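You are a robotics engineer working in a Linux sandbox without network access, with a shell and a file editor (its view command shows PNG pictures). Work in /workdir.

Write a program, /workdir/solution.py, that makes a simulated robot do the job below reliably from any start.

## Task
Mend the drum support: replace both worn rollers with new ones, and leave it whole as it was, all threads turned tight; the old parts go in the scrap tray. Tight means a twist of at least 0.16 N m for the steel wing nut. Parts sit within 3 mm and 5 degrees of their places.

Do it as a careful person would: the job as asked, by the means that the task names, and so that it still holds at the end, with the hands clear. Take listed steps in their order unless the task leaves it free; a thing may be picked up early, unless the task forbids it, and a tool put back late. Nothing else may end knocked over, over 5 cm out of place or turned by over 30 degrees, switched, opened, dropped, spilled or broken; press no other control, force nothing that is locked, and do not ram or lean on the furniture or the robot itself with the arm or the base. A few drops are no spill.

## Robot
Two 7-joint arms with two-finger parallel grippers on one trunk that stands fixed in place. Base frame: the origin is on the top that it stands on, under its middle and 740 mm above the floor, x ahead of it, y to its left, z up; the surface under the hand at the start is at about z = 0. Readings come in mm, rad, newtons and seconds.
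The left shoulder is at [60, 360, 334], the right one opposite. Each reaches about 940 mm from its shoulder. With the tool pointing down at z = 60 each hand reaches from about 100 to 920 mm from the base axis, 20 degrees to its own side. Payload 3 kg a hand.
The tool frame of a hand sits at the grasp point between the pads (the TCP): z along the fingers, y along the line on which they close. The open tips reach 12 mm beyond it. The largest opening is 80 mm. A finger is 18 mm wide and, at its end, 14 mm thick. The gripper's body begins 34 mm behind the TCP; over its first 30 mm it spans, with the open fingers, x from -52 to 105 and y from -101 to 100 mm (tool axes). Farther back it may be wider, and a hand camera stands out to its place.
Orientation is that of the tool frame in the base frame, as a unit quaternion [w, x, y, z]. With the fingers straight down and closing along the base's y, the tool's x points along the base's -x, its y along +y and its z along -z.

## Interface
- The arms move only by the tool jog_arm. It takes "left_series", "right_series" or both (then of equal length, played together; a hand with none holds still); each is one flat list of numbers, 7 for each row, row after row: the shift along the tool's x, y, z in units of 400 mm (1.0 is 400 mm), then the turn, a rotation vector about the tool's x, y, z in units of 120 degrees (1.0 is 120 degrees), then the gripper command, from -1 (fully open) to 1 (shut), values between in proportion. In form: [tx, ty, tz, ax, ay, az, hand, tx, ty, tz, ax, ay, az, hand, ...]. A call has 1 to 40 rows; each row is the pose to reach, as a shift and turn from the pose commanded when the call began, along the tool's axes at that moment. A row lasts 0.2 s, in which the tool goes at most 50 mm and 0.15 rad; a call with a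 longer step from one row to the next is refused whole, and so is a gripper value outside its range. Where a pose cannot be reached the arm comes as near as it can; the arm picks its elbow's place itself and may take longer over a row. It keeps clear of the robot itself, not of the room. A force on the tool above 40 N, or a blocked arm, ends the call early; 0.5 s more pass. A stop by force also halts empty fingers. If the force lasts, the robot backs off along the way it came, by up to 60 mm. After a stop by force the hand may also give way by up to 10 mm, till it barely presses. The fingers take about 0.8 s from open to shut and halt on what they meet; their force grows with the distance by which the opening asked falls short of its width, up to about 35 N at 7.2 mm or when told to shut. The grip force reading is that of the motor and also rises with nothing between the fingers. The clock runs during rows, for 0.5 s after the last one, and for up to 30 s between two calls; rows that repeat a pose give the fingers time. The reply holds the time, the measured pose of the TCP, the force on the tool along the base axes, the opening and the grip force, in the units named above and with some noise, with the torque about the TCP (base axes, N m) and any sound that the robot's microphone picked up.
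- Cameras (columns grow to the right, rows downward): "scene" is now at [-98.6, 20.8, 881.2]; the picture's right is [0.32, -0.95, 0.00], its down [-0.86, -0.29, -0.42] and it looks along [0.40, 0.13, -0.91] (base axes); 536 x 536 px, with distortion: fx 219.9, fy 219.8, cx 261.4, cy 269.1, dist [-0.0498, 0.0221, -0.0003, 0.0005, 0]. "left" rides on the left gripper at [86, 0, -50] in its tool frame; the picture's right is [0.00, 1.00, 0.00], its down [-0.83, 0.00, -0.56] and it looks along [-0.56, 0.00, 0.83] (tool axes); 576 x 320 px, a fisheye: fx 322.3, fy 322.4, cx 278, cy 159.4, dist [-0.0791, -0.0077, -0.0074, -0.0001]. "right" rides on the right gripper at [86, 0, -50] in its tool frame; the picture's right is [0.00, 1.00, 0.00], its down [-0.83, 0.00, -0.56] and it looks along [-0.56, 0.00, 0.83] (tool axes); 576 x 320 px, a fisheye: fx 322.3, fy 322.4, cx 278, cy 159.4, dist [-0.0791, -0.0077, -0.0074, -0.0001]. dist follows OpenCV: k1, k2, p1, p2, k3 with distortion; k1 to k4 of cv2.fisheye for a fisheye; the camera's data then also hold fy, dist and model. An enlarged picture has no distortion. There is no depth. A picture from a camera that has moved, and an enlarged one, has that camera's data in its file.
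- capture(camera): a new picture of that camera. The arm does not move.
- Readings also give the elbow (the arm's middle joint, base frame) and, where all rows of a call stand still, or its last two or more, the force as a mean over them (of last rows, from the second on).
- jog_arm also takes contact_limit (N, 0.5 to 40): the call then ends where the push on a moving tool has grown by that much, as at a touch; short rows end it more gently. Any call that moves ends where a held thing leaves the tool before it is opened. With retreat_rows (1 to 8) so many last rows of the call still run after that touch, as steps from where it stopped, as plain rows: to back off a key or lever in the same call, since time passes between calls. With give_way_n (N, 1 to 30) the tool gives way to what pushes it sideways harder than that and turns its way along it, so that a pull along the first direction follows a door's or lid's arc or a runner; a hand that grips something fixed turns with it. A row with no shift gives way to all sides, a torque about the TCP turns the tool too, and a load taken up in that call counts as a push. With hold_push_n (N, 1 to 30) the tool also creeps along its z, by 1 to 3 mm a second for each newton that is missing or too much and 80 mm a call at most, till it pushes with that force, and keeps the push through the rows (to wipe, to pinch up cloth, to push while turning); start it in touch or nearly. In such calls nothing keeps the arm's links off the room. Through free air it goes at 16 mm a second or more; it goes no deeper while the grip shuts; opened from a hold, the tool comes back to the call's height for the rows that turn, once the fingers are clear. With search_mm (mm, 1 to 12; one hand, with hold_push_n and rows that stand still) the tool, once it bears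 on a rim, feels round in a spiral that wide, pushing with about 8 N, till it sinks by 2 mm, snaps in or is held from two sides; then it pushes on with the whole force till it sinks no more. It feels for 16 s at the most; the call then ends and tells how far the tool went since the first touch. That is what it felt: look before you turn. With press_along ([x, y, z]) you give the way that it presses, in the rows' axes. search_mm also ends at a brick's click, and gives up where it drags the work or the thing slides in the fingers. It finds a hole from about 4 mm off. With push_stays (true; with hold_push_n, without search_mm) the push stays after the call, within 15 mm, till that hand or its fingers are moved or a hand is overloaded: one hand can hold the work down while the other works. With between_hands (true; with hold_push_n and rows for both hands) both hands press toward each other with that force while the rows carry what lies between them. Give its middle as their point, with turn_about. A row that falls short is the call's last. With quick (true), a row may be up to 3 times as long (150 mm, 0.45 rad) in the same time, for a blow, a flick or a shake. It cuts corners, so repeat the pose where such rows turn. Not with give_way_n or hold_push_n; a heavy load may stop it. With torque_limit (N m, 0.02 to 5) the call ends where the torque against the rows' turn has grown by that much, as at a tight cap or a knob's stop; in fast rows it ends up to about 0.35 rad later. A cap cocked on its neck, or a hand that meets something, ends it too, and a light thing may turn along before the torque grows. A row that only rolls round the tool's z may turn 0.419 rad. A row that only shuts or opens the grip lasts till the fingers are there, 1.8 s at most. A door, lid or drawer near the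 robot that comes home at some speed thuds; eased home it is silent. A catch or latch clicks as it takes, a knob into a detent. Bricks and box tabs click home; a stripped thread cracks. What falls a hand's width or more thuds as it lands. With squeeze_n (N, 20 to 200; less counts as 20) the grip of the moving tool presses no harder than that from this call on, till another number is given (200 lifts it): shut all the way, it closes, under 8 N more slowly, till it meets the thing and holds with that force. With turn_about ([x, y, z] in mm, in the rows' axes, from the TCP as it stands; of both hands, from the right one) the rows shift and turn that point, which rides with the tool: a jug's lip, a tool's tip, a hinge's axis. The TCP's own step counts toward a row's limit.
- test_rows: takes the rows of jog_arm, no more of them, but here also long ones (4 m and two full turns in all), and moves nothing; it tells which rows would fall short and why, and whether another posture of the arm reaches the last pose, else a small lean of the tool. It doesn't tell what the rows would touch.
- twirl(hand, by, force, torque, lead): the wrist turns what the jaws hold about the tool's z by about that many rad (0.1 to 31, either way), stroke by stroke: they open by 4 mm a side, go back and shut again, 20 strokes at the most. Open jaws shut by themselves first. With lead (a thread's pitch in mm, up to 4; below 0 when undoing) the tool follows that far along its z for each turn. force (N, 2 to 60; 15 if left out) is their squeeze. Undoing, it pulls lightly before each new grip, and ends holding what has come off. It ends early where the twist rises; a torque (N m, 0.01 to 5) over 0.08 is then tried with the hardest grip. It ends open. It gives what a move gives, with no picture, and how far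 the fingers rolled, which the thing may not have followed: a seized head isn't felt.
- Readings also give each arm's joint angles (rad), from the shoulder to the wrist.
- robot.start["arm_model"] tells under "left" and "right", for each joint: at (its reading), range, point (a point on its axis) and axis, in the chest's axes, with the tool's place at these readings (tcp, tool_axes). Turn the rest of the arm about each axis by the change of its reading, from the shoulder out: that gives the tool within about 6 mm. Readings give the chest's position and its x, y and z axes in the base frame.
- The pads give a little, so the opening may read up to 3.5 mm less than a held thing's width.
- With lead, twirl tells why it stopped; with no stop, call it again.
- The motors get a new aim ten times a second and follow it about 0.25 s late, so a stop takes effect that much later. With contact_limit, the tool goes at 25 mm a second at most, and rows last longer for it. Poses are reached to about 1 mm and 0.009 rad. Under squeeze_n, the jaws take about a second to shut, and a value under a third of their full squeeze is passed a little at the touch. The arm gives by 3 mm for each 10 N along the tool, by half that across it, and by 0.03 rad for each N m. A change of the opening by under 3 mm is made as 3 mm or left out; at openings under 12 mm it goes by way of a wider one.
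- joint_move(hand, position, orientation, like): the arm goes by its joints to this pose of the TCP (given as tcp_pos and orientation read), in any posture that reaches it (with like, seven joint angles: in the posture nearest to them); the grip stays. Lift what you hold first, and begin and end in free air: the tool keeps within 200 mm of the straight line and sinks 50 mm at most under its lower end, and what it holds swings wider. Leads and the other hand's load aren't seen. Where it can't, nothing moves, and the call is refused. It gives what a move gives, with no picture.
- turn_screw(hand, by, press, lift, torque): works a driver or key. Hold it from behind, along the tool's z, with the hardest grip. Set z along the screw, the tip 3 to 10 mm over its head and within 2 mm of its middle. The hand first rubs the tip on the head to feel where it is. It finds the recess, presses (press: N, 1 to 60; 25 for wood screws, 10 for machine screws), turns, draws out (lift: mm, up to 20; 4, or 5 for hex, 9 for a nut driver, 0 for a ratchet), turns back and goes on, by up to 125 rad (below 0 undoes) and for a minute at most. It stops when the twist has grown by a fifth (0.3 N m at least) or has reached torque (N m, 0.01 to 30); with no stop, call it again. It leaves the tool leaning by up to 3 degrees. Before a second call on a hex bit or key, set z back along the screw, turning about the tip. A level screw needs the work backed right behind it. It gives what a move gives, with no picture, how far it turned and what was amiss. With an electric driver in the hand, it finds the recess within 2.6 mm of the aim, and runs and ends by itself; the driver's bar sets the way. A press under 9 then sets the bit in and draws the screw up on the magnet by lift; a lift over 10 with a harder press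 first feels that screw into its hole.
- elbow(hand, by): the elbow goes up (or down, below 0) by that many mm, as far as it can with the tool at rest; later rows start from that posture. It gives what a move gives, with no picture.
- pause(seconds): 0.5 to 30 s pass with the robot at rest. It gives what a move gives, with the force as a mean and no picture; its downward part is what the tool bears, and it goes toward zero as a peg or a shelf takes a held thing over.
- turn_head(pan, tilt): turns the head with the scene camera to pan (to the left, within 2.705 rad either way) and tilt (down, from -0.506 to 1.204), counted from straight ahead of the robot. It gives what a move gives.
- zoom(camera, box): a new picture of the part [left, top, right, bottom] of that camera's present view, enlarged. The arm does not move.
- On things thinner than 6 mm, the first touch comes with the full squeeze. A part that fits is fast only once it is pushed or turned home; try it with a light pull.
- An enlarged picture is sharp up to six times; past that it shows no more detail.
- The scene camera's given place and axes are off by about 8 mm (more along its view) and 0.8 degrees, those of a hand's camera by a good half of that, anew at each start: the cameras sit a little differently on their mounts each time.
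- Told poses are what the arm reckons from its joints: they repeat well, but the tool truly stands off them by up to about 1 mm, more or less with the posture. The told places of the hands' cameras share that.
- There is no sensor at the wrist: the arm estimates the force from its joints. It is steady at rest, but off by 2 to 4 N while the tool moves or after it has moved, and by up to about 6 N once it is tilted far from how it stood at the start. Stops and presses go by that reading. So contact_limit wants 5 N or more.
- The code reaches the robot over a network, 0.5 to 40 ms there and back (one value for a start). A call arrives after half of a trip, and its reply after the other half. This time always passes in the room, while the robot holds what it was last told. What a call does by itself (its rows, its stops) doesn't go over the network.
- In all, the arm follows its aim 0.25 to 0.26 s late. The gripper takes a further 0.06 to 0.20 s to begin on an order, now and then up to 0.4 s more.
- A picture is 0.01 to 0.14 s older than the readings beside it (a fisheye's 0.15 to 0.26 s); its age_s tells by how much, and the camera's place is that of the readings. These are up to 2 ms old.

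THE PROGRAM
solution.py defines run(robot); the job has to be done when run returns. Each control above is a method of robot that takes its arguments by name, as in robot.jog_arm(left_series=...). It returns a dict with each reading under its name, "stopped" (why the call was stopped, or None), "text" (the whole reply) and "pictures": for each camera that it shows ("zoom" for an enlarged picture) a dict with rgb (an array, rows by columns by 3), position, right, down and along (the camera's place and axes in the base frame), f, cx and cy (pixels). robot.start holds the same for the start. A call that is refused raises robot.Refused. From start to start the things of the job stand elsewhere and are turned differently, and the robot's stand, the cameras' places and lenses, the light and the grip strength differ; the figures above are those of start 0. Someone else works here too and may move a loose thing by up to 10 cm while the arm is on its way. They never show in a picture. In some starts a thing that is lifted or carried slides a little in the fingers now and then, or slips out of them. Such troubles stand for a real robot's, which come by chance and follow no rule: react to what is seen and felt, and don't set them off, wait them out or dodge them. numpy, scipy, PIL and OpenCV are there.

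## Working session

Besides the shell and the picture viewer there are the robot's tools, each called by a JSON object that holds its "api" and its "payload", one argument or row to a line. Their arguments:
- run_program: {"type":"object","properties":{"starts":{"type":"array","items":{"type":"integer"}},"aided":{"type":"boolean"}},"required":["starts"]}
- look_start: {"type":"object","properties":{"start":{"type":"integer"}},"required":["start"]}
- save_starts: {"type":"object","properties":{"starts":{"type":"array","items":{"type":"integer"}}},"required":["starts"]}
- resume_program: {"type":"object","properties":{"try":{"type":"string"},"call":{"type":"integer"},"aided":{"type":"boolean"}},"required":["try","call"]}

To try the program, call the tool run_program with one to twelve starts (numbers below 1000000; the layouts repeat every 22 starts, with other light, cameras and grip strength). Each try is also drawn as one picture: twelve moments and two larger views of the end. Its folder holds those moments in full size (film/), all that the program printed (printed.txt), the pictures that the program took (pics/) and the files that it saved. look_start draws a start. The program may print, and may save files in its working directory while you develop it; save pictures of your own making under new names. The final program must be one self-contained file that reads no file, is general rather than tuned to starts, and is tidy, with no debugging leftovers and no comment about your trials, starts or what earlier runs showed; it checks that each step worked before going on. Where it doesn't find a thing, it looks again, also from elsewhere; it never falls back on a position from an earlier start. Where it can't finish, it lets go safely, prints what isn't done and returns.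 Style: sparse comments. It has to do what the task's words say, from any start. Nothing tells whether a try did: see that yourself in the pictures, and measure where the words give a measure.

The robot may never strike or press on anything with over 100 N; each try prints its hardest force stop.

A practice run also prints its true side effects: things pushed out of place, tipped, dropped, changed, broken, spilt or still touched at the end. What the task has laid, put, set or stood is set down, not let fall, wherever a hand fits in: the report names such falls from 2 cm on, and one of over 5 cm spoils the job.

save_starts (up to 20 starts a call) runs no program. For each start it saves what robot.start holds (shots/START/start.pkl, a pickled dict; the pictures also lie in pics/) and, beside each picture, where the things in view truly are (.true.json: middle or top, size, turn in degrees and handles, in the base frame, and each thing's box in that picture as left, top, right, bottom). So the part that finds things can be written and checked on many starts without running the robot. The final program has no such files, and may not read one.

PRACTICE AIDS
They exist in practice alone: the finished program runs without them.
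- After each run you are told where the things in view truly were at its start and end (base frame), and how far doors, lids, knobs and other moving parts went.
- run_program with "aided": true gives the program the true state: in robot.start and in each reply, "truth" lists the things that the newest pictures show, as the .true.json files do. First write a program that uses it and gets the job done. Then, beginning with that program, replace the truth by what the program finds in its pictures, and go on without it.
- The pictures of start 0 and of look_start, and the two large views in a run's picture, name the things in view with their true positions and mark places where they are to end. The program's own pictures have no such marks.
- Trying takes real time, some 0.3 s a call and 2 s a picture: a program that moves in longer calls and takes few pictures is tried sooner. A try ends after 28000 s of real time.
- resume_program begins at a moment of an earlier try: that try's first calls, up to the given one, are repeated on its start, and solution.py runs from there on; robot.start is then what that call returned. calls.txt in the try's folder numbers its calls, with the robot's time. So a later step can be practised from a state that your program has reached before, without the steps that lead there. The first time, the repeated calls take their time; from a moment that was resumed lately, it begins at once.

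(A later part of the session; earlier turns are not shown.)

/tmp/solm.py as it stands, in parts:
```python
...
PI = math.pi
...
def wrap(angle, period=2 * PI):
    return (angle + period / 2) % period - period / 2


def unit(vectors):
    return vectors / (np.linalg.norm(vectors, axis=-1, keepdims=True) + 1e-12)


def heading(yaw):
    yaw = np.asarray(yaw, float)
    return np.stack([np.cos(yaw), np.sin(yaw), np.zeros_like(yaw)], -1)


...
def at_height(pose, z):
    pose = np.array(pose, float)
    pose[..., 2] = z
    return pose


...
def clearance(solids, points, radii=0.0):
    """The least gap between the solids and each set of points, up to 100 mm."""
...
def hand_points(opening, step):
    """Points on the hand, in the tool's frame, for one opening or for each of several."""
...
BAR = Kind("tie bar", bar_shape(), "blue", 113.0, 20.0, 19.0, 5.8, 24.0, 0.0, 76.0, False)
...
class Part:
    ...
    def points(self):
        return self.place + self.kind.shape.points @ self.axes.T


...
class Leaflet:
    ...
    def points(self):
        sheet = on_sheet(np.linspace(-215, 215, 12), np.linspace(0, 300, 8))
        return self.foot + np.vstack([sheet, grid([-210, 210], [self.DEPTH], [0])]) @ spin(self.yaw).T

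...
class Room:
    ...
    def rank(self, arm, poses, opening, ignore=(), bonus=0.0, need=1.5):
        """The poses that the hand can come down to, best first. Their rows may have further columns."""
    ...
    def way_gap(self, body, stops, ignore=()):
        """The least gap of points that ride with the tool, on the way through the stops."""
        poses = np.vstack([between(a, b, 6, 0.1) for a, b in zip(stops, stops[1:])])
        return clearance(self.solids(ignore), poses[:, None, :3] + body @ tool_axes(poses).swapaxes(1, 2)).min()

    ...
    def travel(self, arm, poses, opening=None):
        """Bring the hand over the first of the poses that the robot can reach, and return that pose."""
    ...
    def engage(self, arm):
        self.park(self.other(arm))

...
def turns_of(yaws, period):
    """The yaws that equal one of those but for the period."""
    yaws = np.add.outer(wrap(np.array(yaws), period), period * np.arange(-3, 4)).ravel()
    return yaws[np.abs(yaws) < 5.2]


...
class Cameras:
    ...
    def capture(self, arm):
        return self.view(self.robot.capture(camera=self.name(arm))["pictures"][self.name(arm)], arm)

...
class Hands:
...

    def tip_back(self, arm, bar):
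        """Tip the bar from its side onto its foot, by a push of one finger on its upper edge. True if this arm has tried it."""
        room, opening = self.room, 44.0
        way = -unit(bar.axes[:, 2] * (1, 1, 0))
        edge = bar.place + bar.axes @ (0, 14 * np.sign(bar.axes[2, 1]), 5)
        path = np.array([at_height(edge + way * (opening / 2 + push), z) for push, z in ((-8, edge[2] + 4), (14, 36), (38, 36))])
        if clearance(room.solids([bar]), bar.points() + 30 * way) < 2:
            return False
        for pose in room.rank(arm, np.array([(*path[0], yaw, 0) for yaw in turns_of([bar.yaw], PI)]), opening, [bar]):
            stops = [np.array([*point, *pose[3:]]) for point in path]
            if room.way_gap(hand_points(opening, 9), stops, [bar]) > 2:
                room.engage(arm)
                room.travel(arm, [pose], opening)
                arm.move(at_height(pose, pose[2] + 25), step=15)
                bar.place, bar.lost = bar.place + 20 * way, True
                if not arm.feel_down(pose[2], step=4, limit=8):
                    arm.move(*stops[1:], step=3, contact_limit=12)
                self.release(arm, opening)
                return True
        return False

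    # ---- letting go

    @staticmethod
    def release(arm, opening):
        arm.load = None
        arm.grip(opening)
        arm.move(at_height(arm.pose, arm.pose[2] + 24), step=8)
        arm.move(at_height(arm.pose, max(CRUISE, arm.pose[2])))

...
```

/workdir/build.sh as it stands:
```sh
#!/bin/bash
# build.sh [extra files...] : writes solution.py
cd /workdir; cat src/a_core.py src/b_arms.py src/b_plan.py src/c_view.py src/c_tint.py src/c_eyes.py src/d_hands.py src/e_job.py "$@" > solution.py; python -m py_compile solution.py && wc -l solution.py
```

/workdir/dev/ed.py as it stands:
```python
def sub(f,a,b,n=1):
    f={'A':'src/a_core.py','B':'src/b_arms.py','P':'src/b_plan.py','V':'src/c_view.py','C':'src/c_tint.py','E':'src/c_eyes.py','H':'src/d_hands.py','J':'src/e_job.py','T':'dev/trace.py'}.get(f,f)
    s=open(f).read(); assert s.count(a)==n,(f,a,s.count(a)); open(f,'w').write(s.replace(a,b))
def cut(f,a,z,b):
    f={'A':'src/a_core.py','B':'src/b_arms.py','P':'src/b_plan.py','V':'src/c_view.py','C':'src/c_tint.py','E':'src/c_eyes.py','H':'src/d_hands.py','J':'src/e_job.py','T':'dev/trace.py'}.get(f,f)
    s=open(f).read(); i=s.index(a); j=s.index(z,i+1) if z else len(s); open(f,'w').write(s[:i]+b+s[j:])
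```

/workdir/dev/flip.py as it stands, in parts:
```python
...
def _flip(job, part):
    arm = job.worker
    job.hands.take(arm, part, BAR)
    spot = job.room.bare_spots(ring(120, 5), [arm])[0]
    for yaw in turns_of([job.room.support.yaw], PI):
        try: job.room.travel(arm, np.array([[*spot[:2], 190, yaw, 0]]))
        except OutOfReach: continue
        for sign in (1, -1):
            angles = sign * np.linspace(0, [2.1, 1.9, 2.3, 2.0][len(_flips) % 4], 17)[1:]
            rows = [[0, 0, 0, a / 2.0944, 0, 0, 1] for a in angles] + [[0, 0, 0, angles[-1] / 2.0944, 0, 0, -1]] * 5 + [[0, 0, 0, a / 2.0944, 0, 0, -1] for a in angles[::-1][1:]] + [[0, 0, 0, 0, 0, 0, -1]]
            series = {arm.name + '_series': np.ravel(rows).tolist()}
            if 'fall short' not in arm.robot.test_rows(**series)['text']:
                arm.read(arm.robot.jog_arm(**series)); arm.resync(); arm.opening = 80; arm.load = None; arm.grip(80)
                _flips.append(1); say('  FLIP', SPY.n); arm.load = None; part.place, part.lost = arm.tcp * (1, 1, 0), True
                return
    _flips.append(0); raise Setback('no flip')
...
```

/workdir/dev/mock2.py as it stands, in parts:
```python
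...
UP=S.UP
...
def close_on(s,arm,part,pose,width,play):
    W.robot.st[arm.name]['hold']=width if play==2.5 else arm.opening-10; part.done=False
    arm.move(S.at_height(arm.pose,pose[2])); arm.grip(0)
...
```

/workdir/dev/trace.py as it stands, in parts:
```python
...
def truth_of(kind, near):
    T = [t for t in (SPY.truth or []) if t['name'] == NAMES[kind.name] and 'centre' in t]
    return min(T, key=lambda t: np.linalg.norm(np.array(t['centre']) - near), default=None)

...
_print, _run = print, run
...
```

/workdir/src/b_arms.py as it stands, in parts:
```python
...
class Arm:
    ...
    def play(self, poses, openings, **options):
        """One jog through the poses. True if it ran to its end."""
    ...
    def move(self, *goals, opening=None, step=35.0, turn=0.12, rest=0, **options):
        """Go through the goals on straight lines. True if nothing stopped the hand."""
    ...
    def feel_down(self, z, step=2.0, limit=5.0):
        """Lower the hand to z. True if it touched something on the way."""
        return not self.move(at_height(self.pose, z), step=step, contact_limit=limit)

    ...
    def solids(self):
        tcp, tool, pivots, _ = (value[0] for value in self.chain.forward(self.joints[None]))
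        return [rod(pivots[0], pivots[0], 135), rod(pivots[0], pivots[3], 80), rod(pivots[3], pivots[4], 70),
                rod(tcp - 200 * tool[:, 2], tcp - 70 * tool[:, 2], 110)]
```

{"api": "run_program", "payload": {
  "starts": [19,18],
  "aided": true
}}

```text
start 19: the program ran to its end; ended at 673 s after 427 calls; force stops 0; side effects: none; picture: runs/035_start19/film.png
truly, at the start (base frame, mm): new roller middle [145.0, 79.0, 15.0], turned 96.0 degrees; spacer sleeve middle [407.0, 244.0, 67.0], turned -135.0 degrees; new roller middle [270.0, -87.0, 15.0], turned -70.0 degrees; spacer sleeve middle [279.0, 117.0, 67.0], turned -135.0 degrees; tie bar middle [343.0, 180.0, 86.0], turned -135.0 degrees; idler pulley middle [375.0, 148.0, 37.0], turned -135.0 degrees; steel wing nut middle [407.0, 244.0, 92.0], turned -135.0 degrees; steel wing nut middle [279.0, 117.0, 92.0], turned -135.0 degrees; pulley clip middle [375.0, 148.0, 52.0], turned -135.0 degrees; worn roller middle [407.0, 244.0, 43.0], turned -135.0 degrees; worn roller middle [279.0, 117.0, 43.0], turned -135.0 degrees; drum scrap top [598.0, 429.0, 4.0], turned -141.0 degrees; drum support leaflet middle [632.0, 41.0, 133.0], turned -119.0 degrees; scrap tray middle [598.0, 429.0, 18.0], turned -141.0 degrees
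truly, at the end (base frame, mm): new roller middle [145.0, 79.0, 15.0], turned 96.0 degrees; spacer sleeve middle [407.0, 244.0, 67.0], turned -135.0 degrees; new roller middle [270.0, -87.0, 15.0], turned -70.0 degrees; spacer sleeve middle [279.0, 117.0, 67.0], turned -135.0 degrees; tie bar middle [514.0, 648.0, 10.0], turned -103.0 degrees; idler pulley middle [375.0, 148.0, 37.0], turned -135.0 degrees; steel wing nut middle [439.0, 368.0, 11.0], turned -166.0 degrees; steel wing nut middle [170.0, -33.0, 11.0], turned -76.0 degrees; pulley clip middle [375.0, 148.0, 52.0], turned -135.0 degrees; worn roller middle [407.0, 244.0, 43.0], turned -135.0 degrees; worn roller middle [279.0, 117.0, 43.0], turned -135.0 degrees; drum scrap top [602.0, 450.0, 4.0], turned -144.0 degrees
250 Setback: the tie bar slipped out of the left hand
424 The drum support is mended.

start 18: the program ran to its end; ended at 552 s after 383 calls; force stops 0; side effects: drum tie is still touched; picture: runs/035_start18/film.png
truly, at the start (base frame, mm): new roller middle [163.0, 191.0, 15.0], turned -131.0 degrees; spacer sleeve middle [407.0, 244.0, 67.0], turned -135.0 degrees; new roller middle [164.0, -25.0, 15.0], turned 148.0 degrees; spacer sleeve middle [279.0, 117.0, 67.0], turned -135.0 degrees; tie bar middle [343.0, 180.0, 86.0], turned -135.0 degrees; idler pulley middle [375.0, 148.0, 37.0], turned -135.0 degrees; steel wing nut middle [407.0, 244.0, 92.0], turned -135.0 degrees; steel wing nut middle [279.0, 117.0, 92.0], turned -135.0 degrees; pulley clip middle [375.0, 148.0, 52.0], turned -135.0 degrees; worn roller middle [407.0, 244.0, 43.0], turned -135.0 degrees; worn roller middle [279.0, 117.0, 43.0], turned -135.0 degrees; drum scrap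 top [527.0, 429.0, 4.0], turned -99.0 degrees; drum support leaflet middle [594.0, 62.0, 133.0], turned -122.0 degrees; scrap tray middle [527.0, 429.0, 18.0], turned -99.0 degrees
truly, at the end (base frame, mm): new roller middle [163.0, 191.0, 15.0], turned -131.0 degrees; spacer sleeve middle [407.0, 244.0, 67.0], turned -135.0 degrees; new roller middle [163.0, -11.0, 15.0], turned 175.0 degrees; spacer sleeve middle [279.0, 117.0, 67.0], turned -135.0 degrees; tie bar middle [300.0, -245.0, 168.0], turned 45.0 degrees; idler pulley middle [375.0, 148.0, 37.0], turned -135.0 degrees; steel wing nut middle [263.0, -65.0, 11.0], turned -173.0 degrees; steel wing nut middle [280.0, -144.0, 11.0], turned -63.0 degrees; pulley clip middle [375.0, 148.0, 52.0], turned -135.0 degrees; worn roller middle [407.0, 244.0, 43.0], turned -135.0 degrees; worn roller middle [279.0, 117.0, 43.0], turned -135.0 degrees; drum scrap top [527.0, 429.0, 4.0], turned -99.0 degrees; drum support leaflet middle [594.0, 62.0, 133.0], turned -122.0 degrees
315 Setback: the left arm refused a move: row 1 steps farther than a row can; nothing moved
320 Setback: the left arm finds no way to its next place
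324 Setback: the left arm finds no way to its next place
328 Setback: the left arm finds no way to its next place
332 Setback: the left arm finds no way to its next place
336 Setback: the left arm finds no way to its next place
340 Setback: the left arm finds no way to its next place
344 Setback: the left arm finds no way to its next place
348 Setback: the left arm finds no way to its next place
352 Setback: the left arm finds no way to its next place
355 Setback: the left arm refused a move: row 1 steps farther than a row can; nothing moved
359 Setback: the left arm finds no way to its next place
363 Setback: the left arm finds no way to its next place
367 Setback: the left arm finds no way to its next place
367 Stopped: too much has gone wrong.
367 Not done: flip
383 While withdrawing: the left arm finds no way to its next place
```

```bash
cd /workdir && python dev/rep.py 035 | grep -v " test " | head -80
```

```text
== runs/035_start18 {'cal': 0.69, 'tray': 0.59, 'spot': 0.57} 
    FLIP 223
    223 Next: find the tie bar
    inspect 244 True [288.7, -239.8, 10.0] tilt 0 err [-0.3, -0.8, 0.0] true tilt 0 post None
    SOUND 259 heard: thud
    FLIP 260
    260 Next: find the tie bar
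    inspect 281 True [270.5, -210.3, 7.7] tilt 126 err [-0.5, -1.3, -0.3] true tilt 126 post None
    281 Next: stand the tie bar on the table
    tip_back 289 True
    inspect 299 True [296.5, -236.6, 10.0] tilt 0 err [-0.5, -1.6, 0.0] true tilt 0 post None
    stop 314 stopped in row 17 (left hand): the arm was blocked (hand on something outside); the commanded pose is now the measured one
    REFUSED 315 jog_arm row 1 steps farther than a row can; nothing moved
    315 Setback: the left arm refused a move: row 1 steps farther than a row can; nothing moved
    stop 316 stopped (left hand): the arm was blocked (hand on something outside); the commanded pose is now the measured one
    320 Setback: the left arm finds no way to its next place
    324 Setback: the left arm finds no way to its next place
    328 Setback: the left arm finds no way to its next place
    332 Setback: the left arm finds no way to its next place
    336 Setback: the left arm finds no way to its next place
    340 Setback: the left arm finds no way to its next place
    344 Setback: the left arm finds no way to its next place
    348 Setback: the left arm finds no way to its next place
    352 Setback: the left arm finds no way to its next place
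    REFUSED 355 jog_arm row 1 steps farther than a row can; nothing moved
    355 Setback: the left arm refused a move: row 1 steps farther than a row can; nothing moved
    359 Setback: the left arm finds no way to its next place
    363 Setback: the left arm finds no way to its next place
    367 Setback: the left arm finds no way to its next place
    367 Stopped: too much has gone wrong.
    367 Not done: flip
    383 While withdrawing: the left arm finds no way to its next place
== runs/035_start19 {'cal': 0.71, 'tray': 0.7, 'spot': 0.66} MOVED [(324, 'scrap tray', [4.0, 21.0, 0.0])]
    SOUND 219 heard: thud
    FLIP 220
    220 Next: find the tie bar
    inspect 240 True [403.4, 564.1, 10.0] tilt 0 err [1.4, 0.1, 0.0] true tilt 0 post None
    stop 250 stopped in row 5 (left hand): the held thing left the tool; the commanded pose is now the measured one
    250 Setback: the tie bar slipped out of the left hand
    251 Next: find the tie bar
    inspect 271 True [407.6, 560.3, 10.0] tilt 0 err [1.6, 0.3, 0.0] true tilt 0 post None
    SOUND 284 heard: thud
    FLIP 285
    285 Next: find the tie bar
    inspect 305 True [408.5, 558.8, 10.0] tilt 0 err [1.5, -0.2, 0.0] true tilt 0 post None
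    stop 318 stopped in row 17 (left hand): the arm was blocked (hand on something outside); the commanded pose is now the measured one
    FLIP 320
    320 Next: find the tie bar
    inspect 344 True [403.3, 668.3, 8.3] tilt 124 err [1.3, 0.3, 0.3] true tilt 126 post None
    344 Next: stand the tie bar on the table
    tip_back 353 True
    inspect 365 True [431.0, 664.5, 7.5] tilt 125 err [1.0, 0.5, -0.5] true tilt 126 post None
    365 Next: stand the tie bar on the table
    tip_back 373 True
    inspect 385 True [460.2, 658.9, 8.1] tilt 125 err [1.2, -0.1, 0.1] true tilt 126 post None
    385 Next: stand the tie bar on the table
    tip_back 394 True
    inspect 406 True [489.0, 653.3, 7.5] tilt 125 err [1.0, -0.7, -0.5] true tilt 126 post None
    406 Next: stand the tie bar on the table
    tip_back 414 True
    inspect 424 True [515.7, 648.3, 10.0] tilt 0 err [1.7, 0.3, 0.0] true tilt 0 post None
```

```bash
cd /workdir && cat > dev/e15.py <<'E'
def experiment(robot):
    arm = Arm(robot, 'left'); arm.opening = 80
    def bar(tag):
        robot.capture(camera='left'); t = truth_of(BAR, arm.tcp); _print(tag, t['centre'], t['yaw'], t['tilt'], t['foot_top_z'], 'w', arm.width, 'stop', arm.stopped); return t
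    t = bar('start'); c = np.array(t['centre'], float); yaw = 0.3 + wrap(math.radians(t['yaw']) - 0.3, PI)
    along = heading(yaw); way = heading(yaw + PI / 2); way *= np.sign(way[0])
    # the box centre lies 10 mm from the bottom face; the upper edge is 14 along the plate, 5 back
    edge = c - way * (14 * math.cos(math.radians(54)) - 5 * math.sin(math.radians(54)))
    P = lambda push, z, x=0, o=44: np.array([*(edge + way * (o / 2 + push) + along * x)[:2], z, yaw, 0])
    arm.move(P(-8, 135, X), opening=44); arm.move(P(-8, 50, X), step=15)
    if MODE == 'sweep':
        arm.move(P(-8, PATH[0][1], X), step=4)
        for push, z in PATH:
            arm.move(P(push, z, X), step=3); bar(f'{push} {z}')
    else:
        arm.move(P(-8, 20, X), step=4); bar('down')
        arm.move(P(-8, 24, X), opening=0, rest=4); bar('shut')
        o = np.array([5, 12, 20, 28, 36, 44, 44, 44, 44])
        arm.play([P(11.5 + k, 28 + min(k / 4, 4), X, oo) for k, oo in zip((0, 3, 6, 9, 12, 15, 18, 21, 24), o)], o); bar('swept')
    arm.move(at_height(arm.pose, 135)); bar('end')
MODE, X, PATH = 'sweep', 0, [(-8, 21), (-2, 21), (0, 22), (3, 25), (7, 29), (12, 33), (18, 36), (26, 36), (36, 36)]
E
./build.sh dev/trace.py dev/e15.py
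```

```text
2222 solution.py
```

{"api": "resume_program", "payload": {
  "try": "035_start19",
  "call": 344,
  "aided": true
}}

```text
start 19: the program ran to its end; ended at 567 s after 24 calls; force stops 0; side effects: none; picture: runs/036_start19/film.png
truly, at the start (base frame, mm): new roller middle [145.0, 79.0, 15.0], turned 96.0 degrees; spacer sleeve middle [407.0, 244.0, 67.0], turned -135.0 degrees; new roller middle [270.0, -87.0, 15.0], turned -70.0 degrees; spacer sleeve middle [279.0, 117.0, 67.0], turned -135.0 degrees; tie bar middle [343.0, 180.0, 86.0], turned -135.0 degrees; idler pulley middle [375.0, 148.0, 37.0], turned -135.0 degrees; steel wing nut middle [407.0, 244.0, 92.0], turned -135.0 degrees; steel wing nut middle [279.0, 117.0, 92.0], turned -135.0 degrees; pulley clip middle [375.0, 148.0, 52.0], turned -135.0 degrees; worn roller middle [407.0, 244.0, 43.0], turned -135.0 degrees; worn roller middle [279.0, 117.0, 43.0], turned -135.0 degrees; drum scrap top [598.0, 429.0, 4.0], turned -141.0 degrees; drum support leaflet middle [632.0, 41.0, 133.0], turned -119.0 degrees; scrap tray middle [598.0, 429.0, 18.0], turned -141.0 degrees
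truly, at the end (base frame, mm): new roller middle [145.0, 79.0, 15.0], turned 96.0 degrees; spacer sleeve middle [407.0, 244.0, 67.0], turned -135.0 degrees; new roller middle [270.0, -87.0, 15.0], turned -70.0 degrees; spacer sleeve middle [279.0, 117.0, 67.0], turned -135.0 degrees; tie bar middle [438.0, 663.0, 10.0], turned -99.0 degrees; idler pulley middle [375.0, 148.0, 37.0], turned -135.0 degrees; steel wing nut middle [439.0, 368.0, 11.0], turned -166.0 degrees; steel wing nut middle [170.0, -33.0, 11.0], turned -76.0 degrees; pulley clip middle [375.0, 148.0, 52.0], turned -135.0 degrees; worn roller middle [407.0, 244.0, 43.0], turned -135.0 degrees; worn roller middle [279.0, 117.0, 43.0], turned -135.0 degrees; drum scrap top [602.0, 450.0, 4.0], turned -144.0 degrees; scrap tray middle [602.0, 450.0, 18.0], turned -144.0 degrees
start [402.0, 668.0, 8.0] -99.0 126 [-9.0, 26.0] w 80.0 stop None
-8 21 [402.0, 668.0, 8.0] -99.0 126 [-9.0, 26.0] w 44.1 stop None
-2 21 [402.0, 668.0, 8.0] -99.0 126 [-9.0, 26.0] w 44.1 stop None
0 22 [402.0, 668.0, 8.0] -99.0 126 [-9.0, 26.0] w 44.1 stop None
3 25 [404.0, 668.0, 8.0] -99.0 126 [-9.0, 26.0] w 44.1 stop None
7 29 [407.0, 667.0, 9.0] -99.0 123 [-8.0, 26.0] w 44.1 stop None
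12 33 [411.0, 667.0, 10.0] -99.0 120 [-7.0, 27.0] w 44.1 stop None
18 36 [413.0, 666.0, 12.0] -99.0 106 [-4.0, 28.0] w 44.1 stop None
26 36 [417.0, 666.0, 14.0] -99.0 90 [0.0, 28.0] w 44.1 stop None
36 36 [426.0, 664.0, 17.0] -99.0 58 [0.0, 34.0] w 44.1 stop None
end [438.0, 663.0, 10.0] -99.0 0 [0.0, 20.0] w 44.1 stop None
```

```bash
cd /workdir && echo "MODE, X = 'pinch', 55" >> dev/e15.py && ./build.sh dev/trace.py dev/e15.py
```

```text
2223 solution.py
```

{"api": "resume_program", "payload": {
  "try": "035_start19",
  "call": 344,
  "aided": true
}}

```text
start 19: the program ran to its end; ended at 561 s after 11 calls; force stops 0; side effects: none; picture: runs/037_start19/film.png
truly, at the start (base frame, mm): new roller middle [145.0, 79.0, 15.0], turned 96.0 degrees; spacer sleeve middle [407.0, 244.0, 67.0], turned -135.0 degrees; new roller middle [270.0, -87.0, 15.0], turned -70.0 degrees; spacer sleeve middle [279.0, 117.0, 67.0], turned -135.0 degrees; tie bar middle [343.0, 180.0, 86.0], turned -135.0 degrees; idler pulley middle [375.0, 148.0, 37.0], turned -135.0 degrees; steel wing nut middle [407.0, 244.0, 92.0], turned -135.0 degrees; steel wing nut middle [279.0, 117.0, 92.0], turned -135.0 degrees; pulley clip middle [375.0, 148.0, 52.0], turned -135.0 degrees; worn roller middle [407.0, 244.0, 43.0], turned -135.0 degrees; worn roller middle [279.0, 117.0, 43.0], turned -135.0 degrees; drum scrap top [598.0, 429.0, 4.0], turned -141.0 degrees; drum support leaflet middle [632.0, 41.0, 133.0], turned -119.0 degrees; scrap tray middle [598.0, 429.0, 18.0], turned -141.0 degrees
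truly, at the end (base frame, mm): new roller middle [145.0, 79.0, 15.0], turned 96.0 degrees; spacer sleeve middle [407.0, 244.0, 67.0], turned -135.0 degrees; new roller middle [270.0, -87.0, 15.0], turned -70.0 degrees; spacer sleeve middle [279.0, 117.0, 67.0], turned -135.0 degrees; tie bar middle [426.0, 664.0, 10.0], turned -99.0 degrees; idler pulley middle [375.0, 148.0, 37.0], turned -135.0 degrees; steel wing nut middle [439.0, 368.0, 11.0], turned -166.0 degrees; steel wing nut middle [170.0, -33.0, 11.0], turned -76.0 degrees; pulley clip middle [375.0, 148.0, 52.0], turned -135.0 degrees; worn roller middle [407.0, 244.0, 43.0], turned -135.0 degrees; worn roller middle [279.0, 117.0, 43.0], turned -135.0 degrees; drum scrap top [602.0, 450.0, 4.0], turned -144.0 degrees; scrap tray middle [602.0, 450.0, 18.0], turned -144.0 degrees
start [402.0, 668.0, 8.0] -99.0 126 [-9.0, 26.0] w 80.0 stop None
down [402.0, 668.0, 8.0] -99.0 126 [-9.0, 26.0] w 44.1 stop None
shut [404.0, 667.0, 14.0] -99.0 90 [0.0, 28.0] w 4.8 stop None
swept [426.0, 664.0, 10.0] -99.0 0 [0.0, 20.0] w 43.9 stop None
end [426.0, 664.0, 10.0] -99.0 0 [0.0, 20.0] w 43.9 stop None
```

```bash
cd /workdir && PYTHONPATH=dev python - <<'E'
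from ed import *
cut('H','    def tip_back(self, arm, bar):','    # ---- letting go','''    def tip_back(self, arm, bar):
        """Pinch a bar that lies on its side so that it stands on edge, and tip it onto its foot. True if this arm has tried."""
        room, way = self.room, -unit(bar.axes[:, 2] * (1, 1, 0))
        if clearance(room.solids([bar]), bar.points() + 25 * way) < 2:
            return False
        pinches = [at_height(bar.place + bar.axes @ (x, 0, 2.5), 20) for x in (-55, 55)]
        poses = np.array([(*pinch, yaw, 0) for pinch in pinches for yaw in turns_of([bar.yaw], PI)])
        pushes = np.arange(0, 25, 3)
        openings = np.minimum(5 + 2.6 * pushes, 44)
        sweep = np.outer(pushes + openings / 2 - 2.5, [*way, 0, 0]) + np.outer(8 + np.minimum(pushes / 4, 4), [*UP, 0, 0])
        for pose in room.rank(arm, poses, 44, [bar]):
            if room.way_gap(hand_points(44, 9), [pose, pose + sweep[-1]], [bar]) > 2:
                room.engage(arm)
                room.travel(arm, [pose], 44)
                arm.move(at_height(pose, 50), step=15)
                self.close_on(arm, bar, pose, 15, 15)
                bar.place, bar.lost = bar.place + 20 * way, True
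                arm.play(pose + sweep, openings)
                self.release(arm, 44)
                return True
        return False

''')
sub('dev/flip.py','[2.1, 1.9, 2.3, 2.0]','[2.0, 1.9, 1.8, 1.95]')
sub('dev/flip.py','190, yaw','215, yaw')
E
./build.sh dev/trace.py dev/flip.py; (timeout 1500 python dev/mock2.py 1100 110 0.04 > /tmp/mock1.txt 2>&1 &)
```

```text
2230 solution.py
```

{"api": "run_program", "payload": {
  "starts": [19,18,20],
  "aided": true
}}

```text
start 19: the program ran to its end; ended at 712 s after 440 calls; force stops 0; side effects: drum tie was dropped, not set down; picture: runs/038_start19/film.png
truly, at the start (base frame, mm): new roller middle [145.0, 79.0, 15.0], turned 96.0 degrees; spacer sleeve middle [407.0, 244.0, 67.0], turned -135.0 degrees; new roller middle [270.0, -87.0, 15.0], turned -70.0 degrees; spacer sleeve middle [279.0, 117.0, 67.0], turned -135.0 degrees; tie bar middle [343.0, 180.0, 86.0], turned -135.0 degrees; idler pulley middle [375.0, 148.0, 37.0], turned -135.0 degrees; steel wing nut middle [407.0, 244.0, 92.0], turned -135.0 degrees; steel wing nut middle [279.0, 117.0, 92.0], turned -135.0 degrees; pulley clip middle [375.0, 148.0, 52.0], turned -135.0 degrees; worn roller middle [407.0, 244.0, 43.0], turned -135.0 degrees; worn roller middle [279.0, 117.0, 43.0], turned -135.0 degrees; drum scrap top [598.0, 429.0, 4.0], turned -141.0 degrees; drum support leaflet middle [632.0, 41.0, 133.0], turned -119.0 degrees; scrap tray middle [598.0, 429.0, 18.0], turned -141.0 degrees
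truly, at the end (base frame, mm): new roller middle [145.0, 79.0, 15.0], turned 96.0 degrees; spacer sleeve middle [407.0, 244.0, 67.0], turned -135.0 degrees; new roller middle [270.0, -87.0, 15.0], turned -70.0 degrees; spacer sleeve middle [279.0, 117.0, 67.0], turned -135.0 degrees; tie bar middle [412.0, 549.0, 10.0], turned 51.0 degrees; idler pulley middle [375.0, 148.0, 37.0], turned -135.0 degrees; steel wing nut middle [440.0, 369.0, 11.0], turned -167.0 degrees; steel wing nut middle [169.0, -32.0, 11.0], turned -76.0 degrees; pulley clip middle [375.0, 148.0, 52.0], turned -135.0 degrees; worn roller middle [407.0, 244.0, 43.0], turned -135.0 degrees; worn roller middle [279.0, 117.0, 43.0], turned -135.0 degrees; drum scrap top [598.0, 429.0, 4.0], turned -141.0 degrees
438 The drum support is mended.

start 18: the program ran to its end; ended at 900 s after 502 calls; force stops 1, the hardest at 40 N; side effects: drum tie was dropped, not set down; picture: runs/038_start18/film.png
truly, at the start (base frame, mm): new roller middle [163.0, 191.0, 15.0], turned -131.0 degrees; spacer sleeve middle [407.0, 244.0, 67.0], turned -135.0 degrees; new roller middle [164.0, -25.0, 15.0], turned 148.0 degrees; spacer sleeve middle [279.0, 117.0, 67.0], turned -135.0 degrees; tie bar middle [343.0, 180.0, 86.0], turned -135.0 degrees; idler pulley middle [375.0, 148.0, 37.0], turned -135.0 degrees; steel wing nut middle [407.0, 244.0, 92.0], turned -135.0 degrees; steel wing nut middle [279.0, 117.0, 92.0], turned -135.0 degrees; pulley clip middle [375.0, 148.0, 52.0], turned -135.0 degrees; worn roller middle [407.0, 244.0, 43.0], turned -135.0 degrees; worn roller middle [279.0, 117.0, 43.0], turned -135.0 degrees; drum scrap top [527.0, 429.0, 4.0],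 turned -99.0 degrees; drum support leaflet middle [594.0, 62.0, 133.0], turned -122.0 degrees; scrap tray middle [527.0, 429.0, 18.0], turned -99.0 degrees
truly, at the end (base frame, mm): new roller middle [163.0, 191.0, 15.0], turned -131.0 degrees; spacer sleeve middle [407.0, 244.0, 67.0], turned -135.0 degrees; new roller middle [164.0, -25.0, 15.0], turned 148.0 degrees; spacer sleeve middle [279.0, 117.0, 67.0], turned -135.0 degrees; tie bar middle [294.0, -230.0, 10.0], turned 42.0 degrees; idler pulley middle [375.0, 148.0, 37.0], turned -135.0 degrees; steel wing nut middle [264.0, -64.0, 11.0], turned -173.0 degrees; steel wing nut middle [295.0, -158.0, 11.0], turned -55.0 degrees; pulley clip middle [375.0, 148.0, 52.0], turned -135.0 degrees; worn roller middle [407.0, 244.0, 43.0], turned -135.0 degrees; worn roller middle [279.0, 117.0, 43.0], turned -135.0 degrees; drum scrap top [527.0, 429.0, 4.0], turned -99.0 degrees
184 Setback: the wing nut slipped out of the left hand
498 The drum support is mended.

start 20: the program ran to its end; ended at 770 s after 459 calls; force stops 0; side effects: drum tie was dropped, not set down; picture: runs/038_start20/film.png
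truly, at the start (base frame, mm): new roller middle [96.0, 69.0, 15.0], turned -12.0 degrees; spacer sleeve middle [407.0, 244.0, 67.0], turned -135.0 degrees; new roller middle [90.0, -61.0, 15.0], turned 106.0 degrees; spacer sleeve middle [279.0, 117.0, 67.0], turned -135.0 degrees; tie bar middle [343.0, 180.0, 86.0], turned -135.0 degrees; idler pulley middle [375.0, 148.0, 37.0], turned -135.0 degrees; steel wing nut middle [407.0, 244.0, 92.0], turned -135.0 degrees; steel wing nut middle [279.0, 117.0, 92.0], turned -135.0 degrees; pulley clip middle [375.0, 148.0, 52.0], turned -135.0 degrees; worn roller middle [407.0, 244.0, 43.0], turned -135.0 degrees; worn roller middle [279.0, 117.0, 43.0], turned -135.0 degrees; drum scrap top [439.0, 451.0, 4.0], turned -153.0 degrees; drum support leaflet middle [578.0, 65.0, 133.0], turned -133.0 degrees; scrap tray middle [439.0, 451.0, 18.0], turned -153.0 degrees
truly, at the end (base frame, mm): new roller middle [96.0, 69.0, 15.0], turned -12.0 degrees; spacer sleeve middle [407.0, 244.0, 67.0], turned -135.0 degrees; new roller middle [90.0, -61.0, 15.0], turned 106.0 degrees; spacer sleeve middle [279.0, 117.0, 67.0], turned -135.0 degrees; tie bar middle [773.0, 430.0, 10.0], turned 44.0 degrees; idler pulley middle [375.0, 148.0, 37.0], turned -135.0 degrees; steel wing nut middle [200.0, -16.0, 11.0], turned 178.0 degrees; steel wing nut middle [520.0, 335.0, 11.0], turned -106.0 degrees; pulley clip middle [375.0, 148.0, 52.0], turned -135.0 degrees; worn roller middle [407.0, 244.0, 43.0], turned -135.0 degrees; worn roller middle [279.0, 117.0, 43.0], turned -135.0 degrees; drum scrap top [439.0, 451.0, 4.0], turned -153.0 degrees
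456 The drum support is mended.
```

```bash
cd /workdir && python dev/rep.py 038 | grep -v " test " | uniq -f2 | head -90
```

```text
== runs/038_start18 {'cal': 0.69, 'tray': 0.6, 'spot': 0.54} 
    stop 184 stopped in row 1 (left hand): the held thing left the tool; the commanded pose is now the measured one
    184 Setback: the wing nut slipped out of the left hand
    184 Next: find the wing nut
    inspect 206 True [278.7, 115.9, 101.0] tilt 0 err [-0.3, -1.1, 0.0] true tilt 0 post 1
    FLIP 254
    254 Next: find the tie bar
    inspect 274 True [296.2, -236.3, 10.0] tilt 0 err [-0.8, -1.3, 0.0] true tilt 0 post None
    SOUND 289 heard: thud
    FLIP 290
    290 Next: find the tie bar
    inspect 310 True [328.5, -272.2, 7.1] tilt 126 err [-0.5, -1.2, -0.9] true tilt 126 post None
    310 Next: stand the tie bar on the table
    stop 316 stopped in row 1 (left hand): the force on the tool passed its limit at 40 N (the readings are from after the stop); the commanded pose is now the mea
    tip_back 320 True
    inspect 330 True [342.6, -288.7, 10.0] tilt 0 err [-0.4, -1.7, 0.0] true tilt 0 post None
    SOUND 345 heard: thud
    FLIP 346
    346 Next: find the tie bar
    inspect 367 True [343.0, -287.2, 10.0] tilt 0 err [-0.0, -1.2, 0.0] true tilt 0 post None
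    SOUND 382 heard: thud
    FLIP 383
    383 Next: find the tie bar
    inspect 404 True [269.6, -220.3, 10.0] tilt 0 err [-0.4, -1.3, 0.0] true tilt 0 post None
    SOUND 419 heard: thud
    FLIP 420
    420 Next: find the tie bar
    inspect 441 True [282.6, -225.9, 10.0] tilt 0 err [-0.4, -0.9, 0.0] true tilt 0 post None
    SOUND 456 heard: thud
    FLIP 457
    457 Next: find the tie bar
    inspect 478 True [308.4, -248.7, 6.2] tilt 125 err [-0.6, -1.7, -1.8] true tilt 126 post None
    478 Next: stand the tie bar on the table
    tip_back 488 True
    inspect 498 True [292.8, -231.6, 10.0] tilt 0 err [-1.2, -1.6, 0.0] true tilt 0 post None
== runs/038_start19 {'cal': 0.72, 'tray': 0.7, 'spot': 0.64} 
    SOUND 219 heard: thud
    FLIP 220
    220 Next: find the tie bar
    inspect 240 True [417.9, 551.6, 10.0] tilt 0 err [0.9, 0.6, 0.0] true tilt 0 post None
    SOUND 255 heard: thud
    FLIP 256
    256 Next: find the tie bar
    inspect 278 True [404.1, 559.7, 10.0] tilt 0 err [1.1, -0.3, 0.0] true tilt 0 post None
    SOUND 291 heard: thud
    FLIP 292
    292 Next: find the tie bar
    inspect 312 True [378.5, 594.2, 10.0] tilt 0 err [1.5, -0.8, 0.0] true tilt 0 post None
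    SOUND 325 heard: thud
    FLIP 326
    326 Next: find the tie bar
    inspect 345 True [344.0, 620.8, 10.0] tilt 0 err [1.0, 0.8, 0.0] true tilt 0 post None
    SOUND 360 heard: thud
    FLIP 361
    361 Next: find the tie bar
    inspect 382 True [371.4, 596.3, 7.5] tilt 122 err [1.4, -0.7, -0.5] true tilt 126 post None
    382 Next: stand the tie bar on the table
    tip_back 391 True
    inspect 401 True [356.5, 611.0, 10.0] tilt 0 err [0.5, 0.0, 0.0] true tilt 0 post None
    SOUND 415 heard: thud
    FLIP 416
    416 Next: find the tie bar
    inspect 438 True [412.8, 549.2, 10.0] tilt 0 err [0.8, 0.2, 0.0] true tilt 0 post None
== runs/038_start20 {'cal': 0.66, 'tray': 0.63, 'spot': 0.58} 
    SOUND 225 heard: thud
    FLIP 226
    226 Next: find the tie bar
    inspect 248 True [710.3, 501.2, 10.0] tilt 0 err [1.3, -0.8, 0.0] true tilt 0 post None
    SOUND 269 heard: thud
    FLIP 270
    270 Next: find the tie bar
    inspect 290 True [723.7, 486.7, 10.0] tilt 0 err [0.7, -0.3, 0.0] true tilt 0 post None
    SOUND 311 heard: thud
    FLIP 312
    312 Next: find the tie bar
    inspect 331 True [727.5, 483.5, 10.0] tilt 0 err [1.5, -0.5, 0.0] true tilt 0 post None
    SOUND 352 heard: thud
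    FLIP 353
    353 Next: find the tie bar
    inspect 374 True [714.1, 491.1, 10.0] tilt 0 err [1.1, 0.1, 0.0] true tilt 0 post None
    SOUND 395 heard: thud
    FLIP 396
    396 Next: find the tie bar
    inspect 415 True [705.1, 496.9, 10.0] tilt 0 err [1.1, -0.1, 0.0] true tilt 0 post None
    SOUND 436 heard: thud
    FLIP 437
    437 Next: find the tie bar
    inspect 456 True [773.9, 429.3, 10.0] tilt 0 err [0.9, -0.7, 0.0] true tilt 0 post None
```

```bash
cd /workdir && PYTHONPATH=dev python - <<'E'
from ed import *
cut('H','        pushes = np.arange(0, 25, 3)','        for pose in room.rank(arm, poses, 44','''        openings = [25, 20, 16, 12, 0, 0, 0, 0, 12, 20, 28, 36, 44, 44, 44, 44]
        pushes = [0, 0, 0, 0, 0, 0, 0, 0, 6, 13, 20, 27, 34, 37, 40, 43]
        sweep = np.outer(pushes, [*way, 0, 0]) + np.outer(np.interp(range(16), (0, 4, 7, 13), (0, 7, 8, 12)), [*UP, 0, 0])
''')
cut('H','                self.close_on(arm, bar, pose, 15, 15)','                self.release(arm, 44)','''                bar.place, bar.lost = bar.place + 15 * way, True
                if not arm.feel_down(pose[2], step=4, limit=8):
                    arm.play(pose + sweep, openings)
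''')
E
./build.sh; grep -c . /tmp/mock1.txt; grep -v " OK .*[)t] $" /tmp/mock1.txt | cut -c1-260
```

```text
2118 solution.py
110
1101 base 1 OK calls 437 12s left  
1102 base 2 OK calls 435 19s left  
1103 base 3 OK calls 436 13s left  
1107 base 7 OK calls 435 12s left  
1116 base 16 OK calls 436 12s left  
1119 base 19 OK calls 435 9s left  
1121 base 21 OK calls 441 9s right  
1126 base 4 OK calls 436 22s left  
1129 base 7 OK calls 435 12s left  
1130 base 8 FAIL no hand can get at the sleeve calls 267 21s left ('sleeve', [791.0, 39.0, 9.0], 0) 
1137 base 15 OK calls 434 17s left  
1138 base 16 OK calls 436 16s left  
1140 base 18 OK calls 435 18s left  
1142 base 20 OK calls 436 17s left  
1145 base 1 OK calls 437 12s left  
1149 base 5 OK calls 439 16s left  
1164 base 20 OK calls 436 17s left  
1167 base 1 OK calls 437 12s left  
1168 base 2 OK calls 435 19s left  
1170 base 4 OK calls 436 22s left  
1171 base 5 OK calls 439 17s left  
1173 base 7 OK calls 435 12s left  
1187 base 21 OK calls 441 12s right  
1188 base 0 OK calls 436 18s left  
1189 base 1 OK calls 437 12s left  
1192 base 4 OK calls 436 21s left  
1198 base 10 OK calls 435 13s left  
1200 base 12 OK calls 452 12s right  
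1205 base 17 FAIL the worn roller is not to be found calls 296 24s left ('worn roller', [233.0, 489.0, 15.0], 0) 
```

```bash
cd /workdir && ls && cat build.sh && wc -l src/* solution.py && ls dev && ls tries 2>/dev/null | tail -5
```

```text
__pycache__
build.sh
dev
dev_cam.py
mont.py
pics
runs
shots
solution.py
src
src_v1
src_v2
start0
tools_layouts.py
#!/bin/bash
# build.sh [extra files...] : writes solution.py
cd /workdir; cat src/a_core.py src/b_arms.py src/b_plan.py src/c_view.py src/c_tint.py src/c_eyes.py src/d_hands.py src/e_job.py "$@" > solution.py; python -m py_compile solution.py && wc -l solution.py
   398 src/a_core.py
   198 src/b_arms.py
   232 src/b_plan.py
   361 src/c_eyes.py
   150 src/c_tint.py
   244 src/c_view.py
   357 src/d_hands.py
   178 src/e_job.py
  2118 solution.py
  4236 total
barfit.py
cal.py
col.py
col2.py
drops.py
e1.py
e10.py
e11.py
e12.py
e13.py
e14.py
e15.py
e2.py
e3.py
e4.py
e5.py
e6.py
e7.py
e8.py
e9.py
ed.py
fing.py
flip.py
flip2.py
kin.py
lg.py
lg2.py
lib0.py
look1.py
m3.py
meas1.py
meas2.py
meas3.py
mock.py
mock2.py
near.py
old_t_eyes.py
p14.py
pv.py
rep.py
shapefit.py
surv.py
sus.py
sus2.py
t1.py
t2.py
trace.py
tv.py
```

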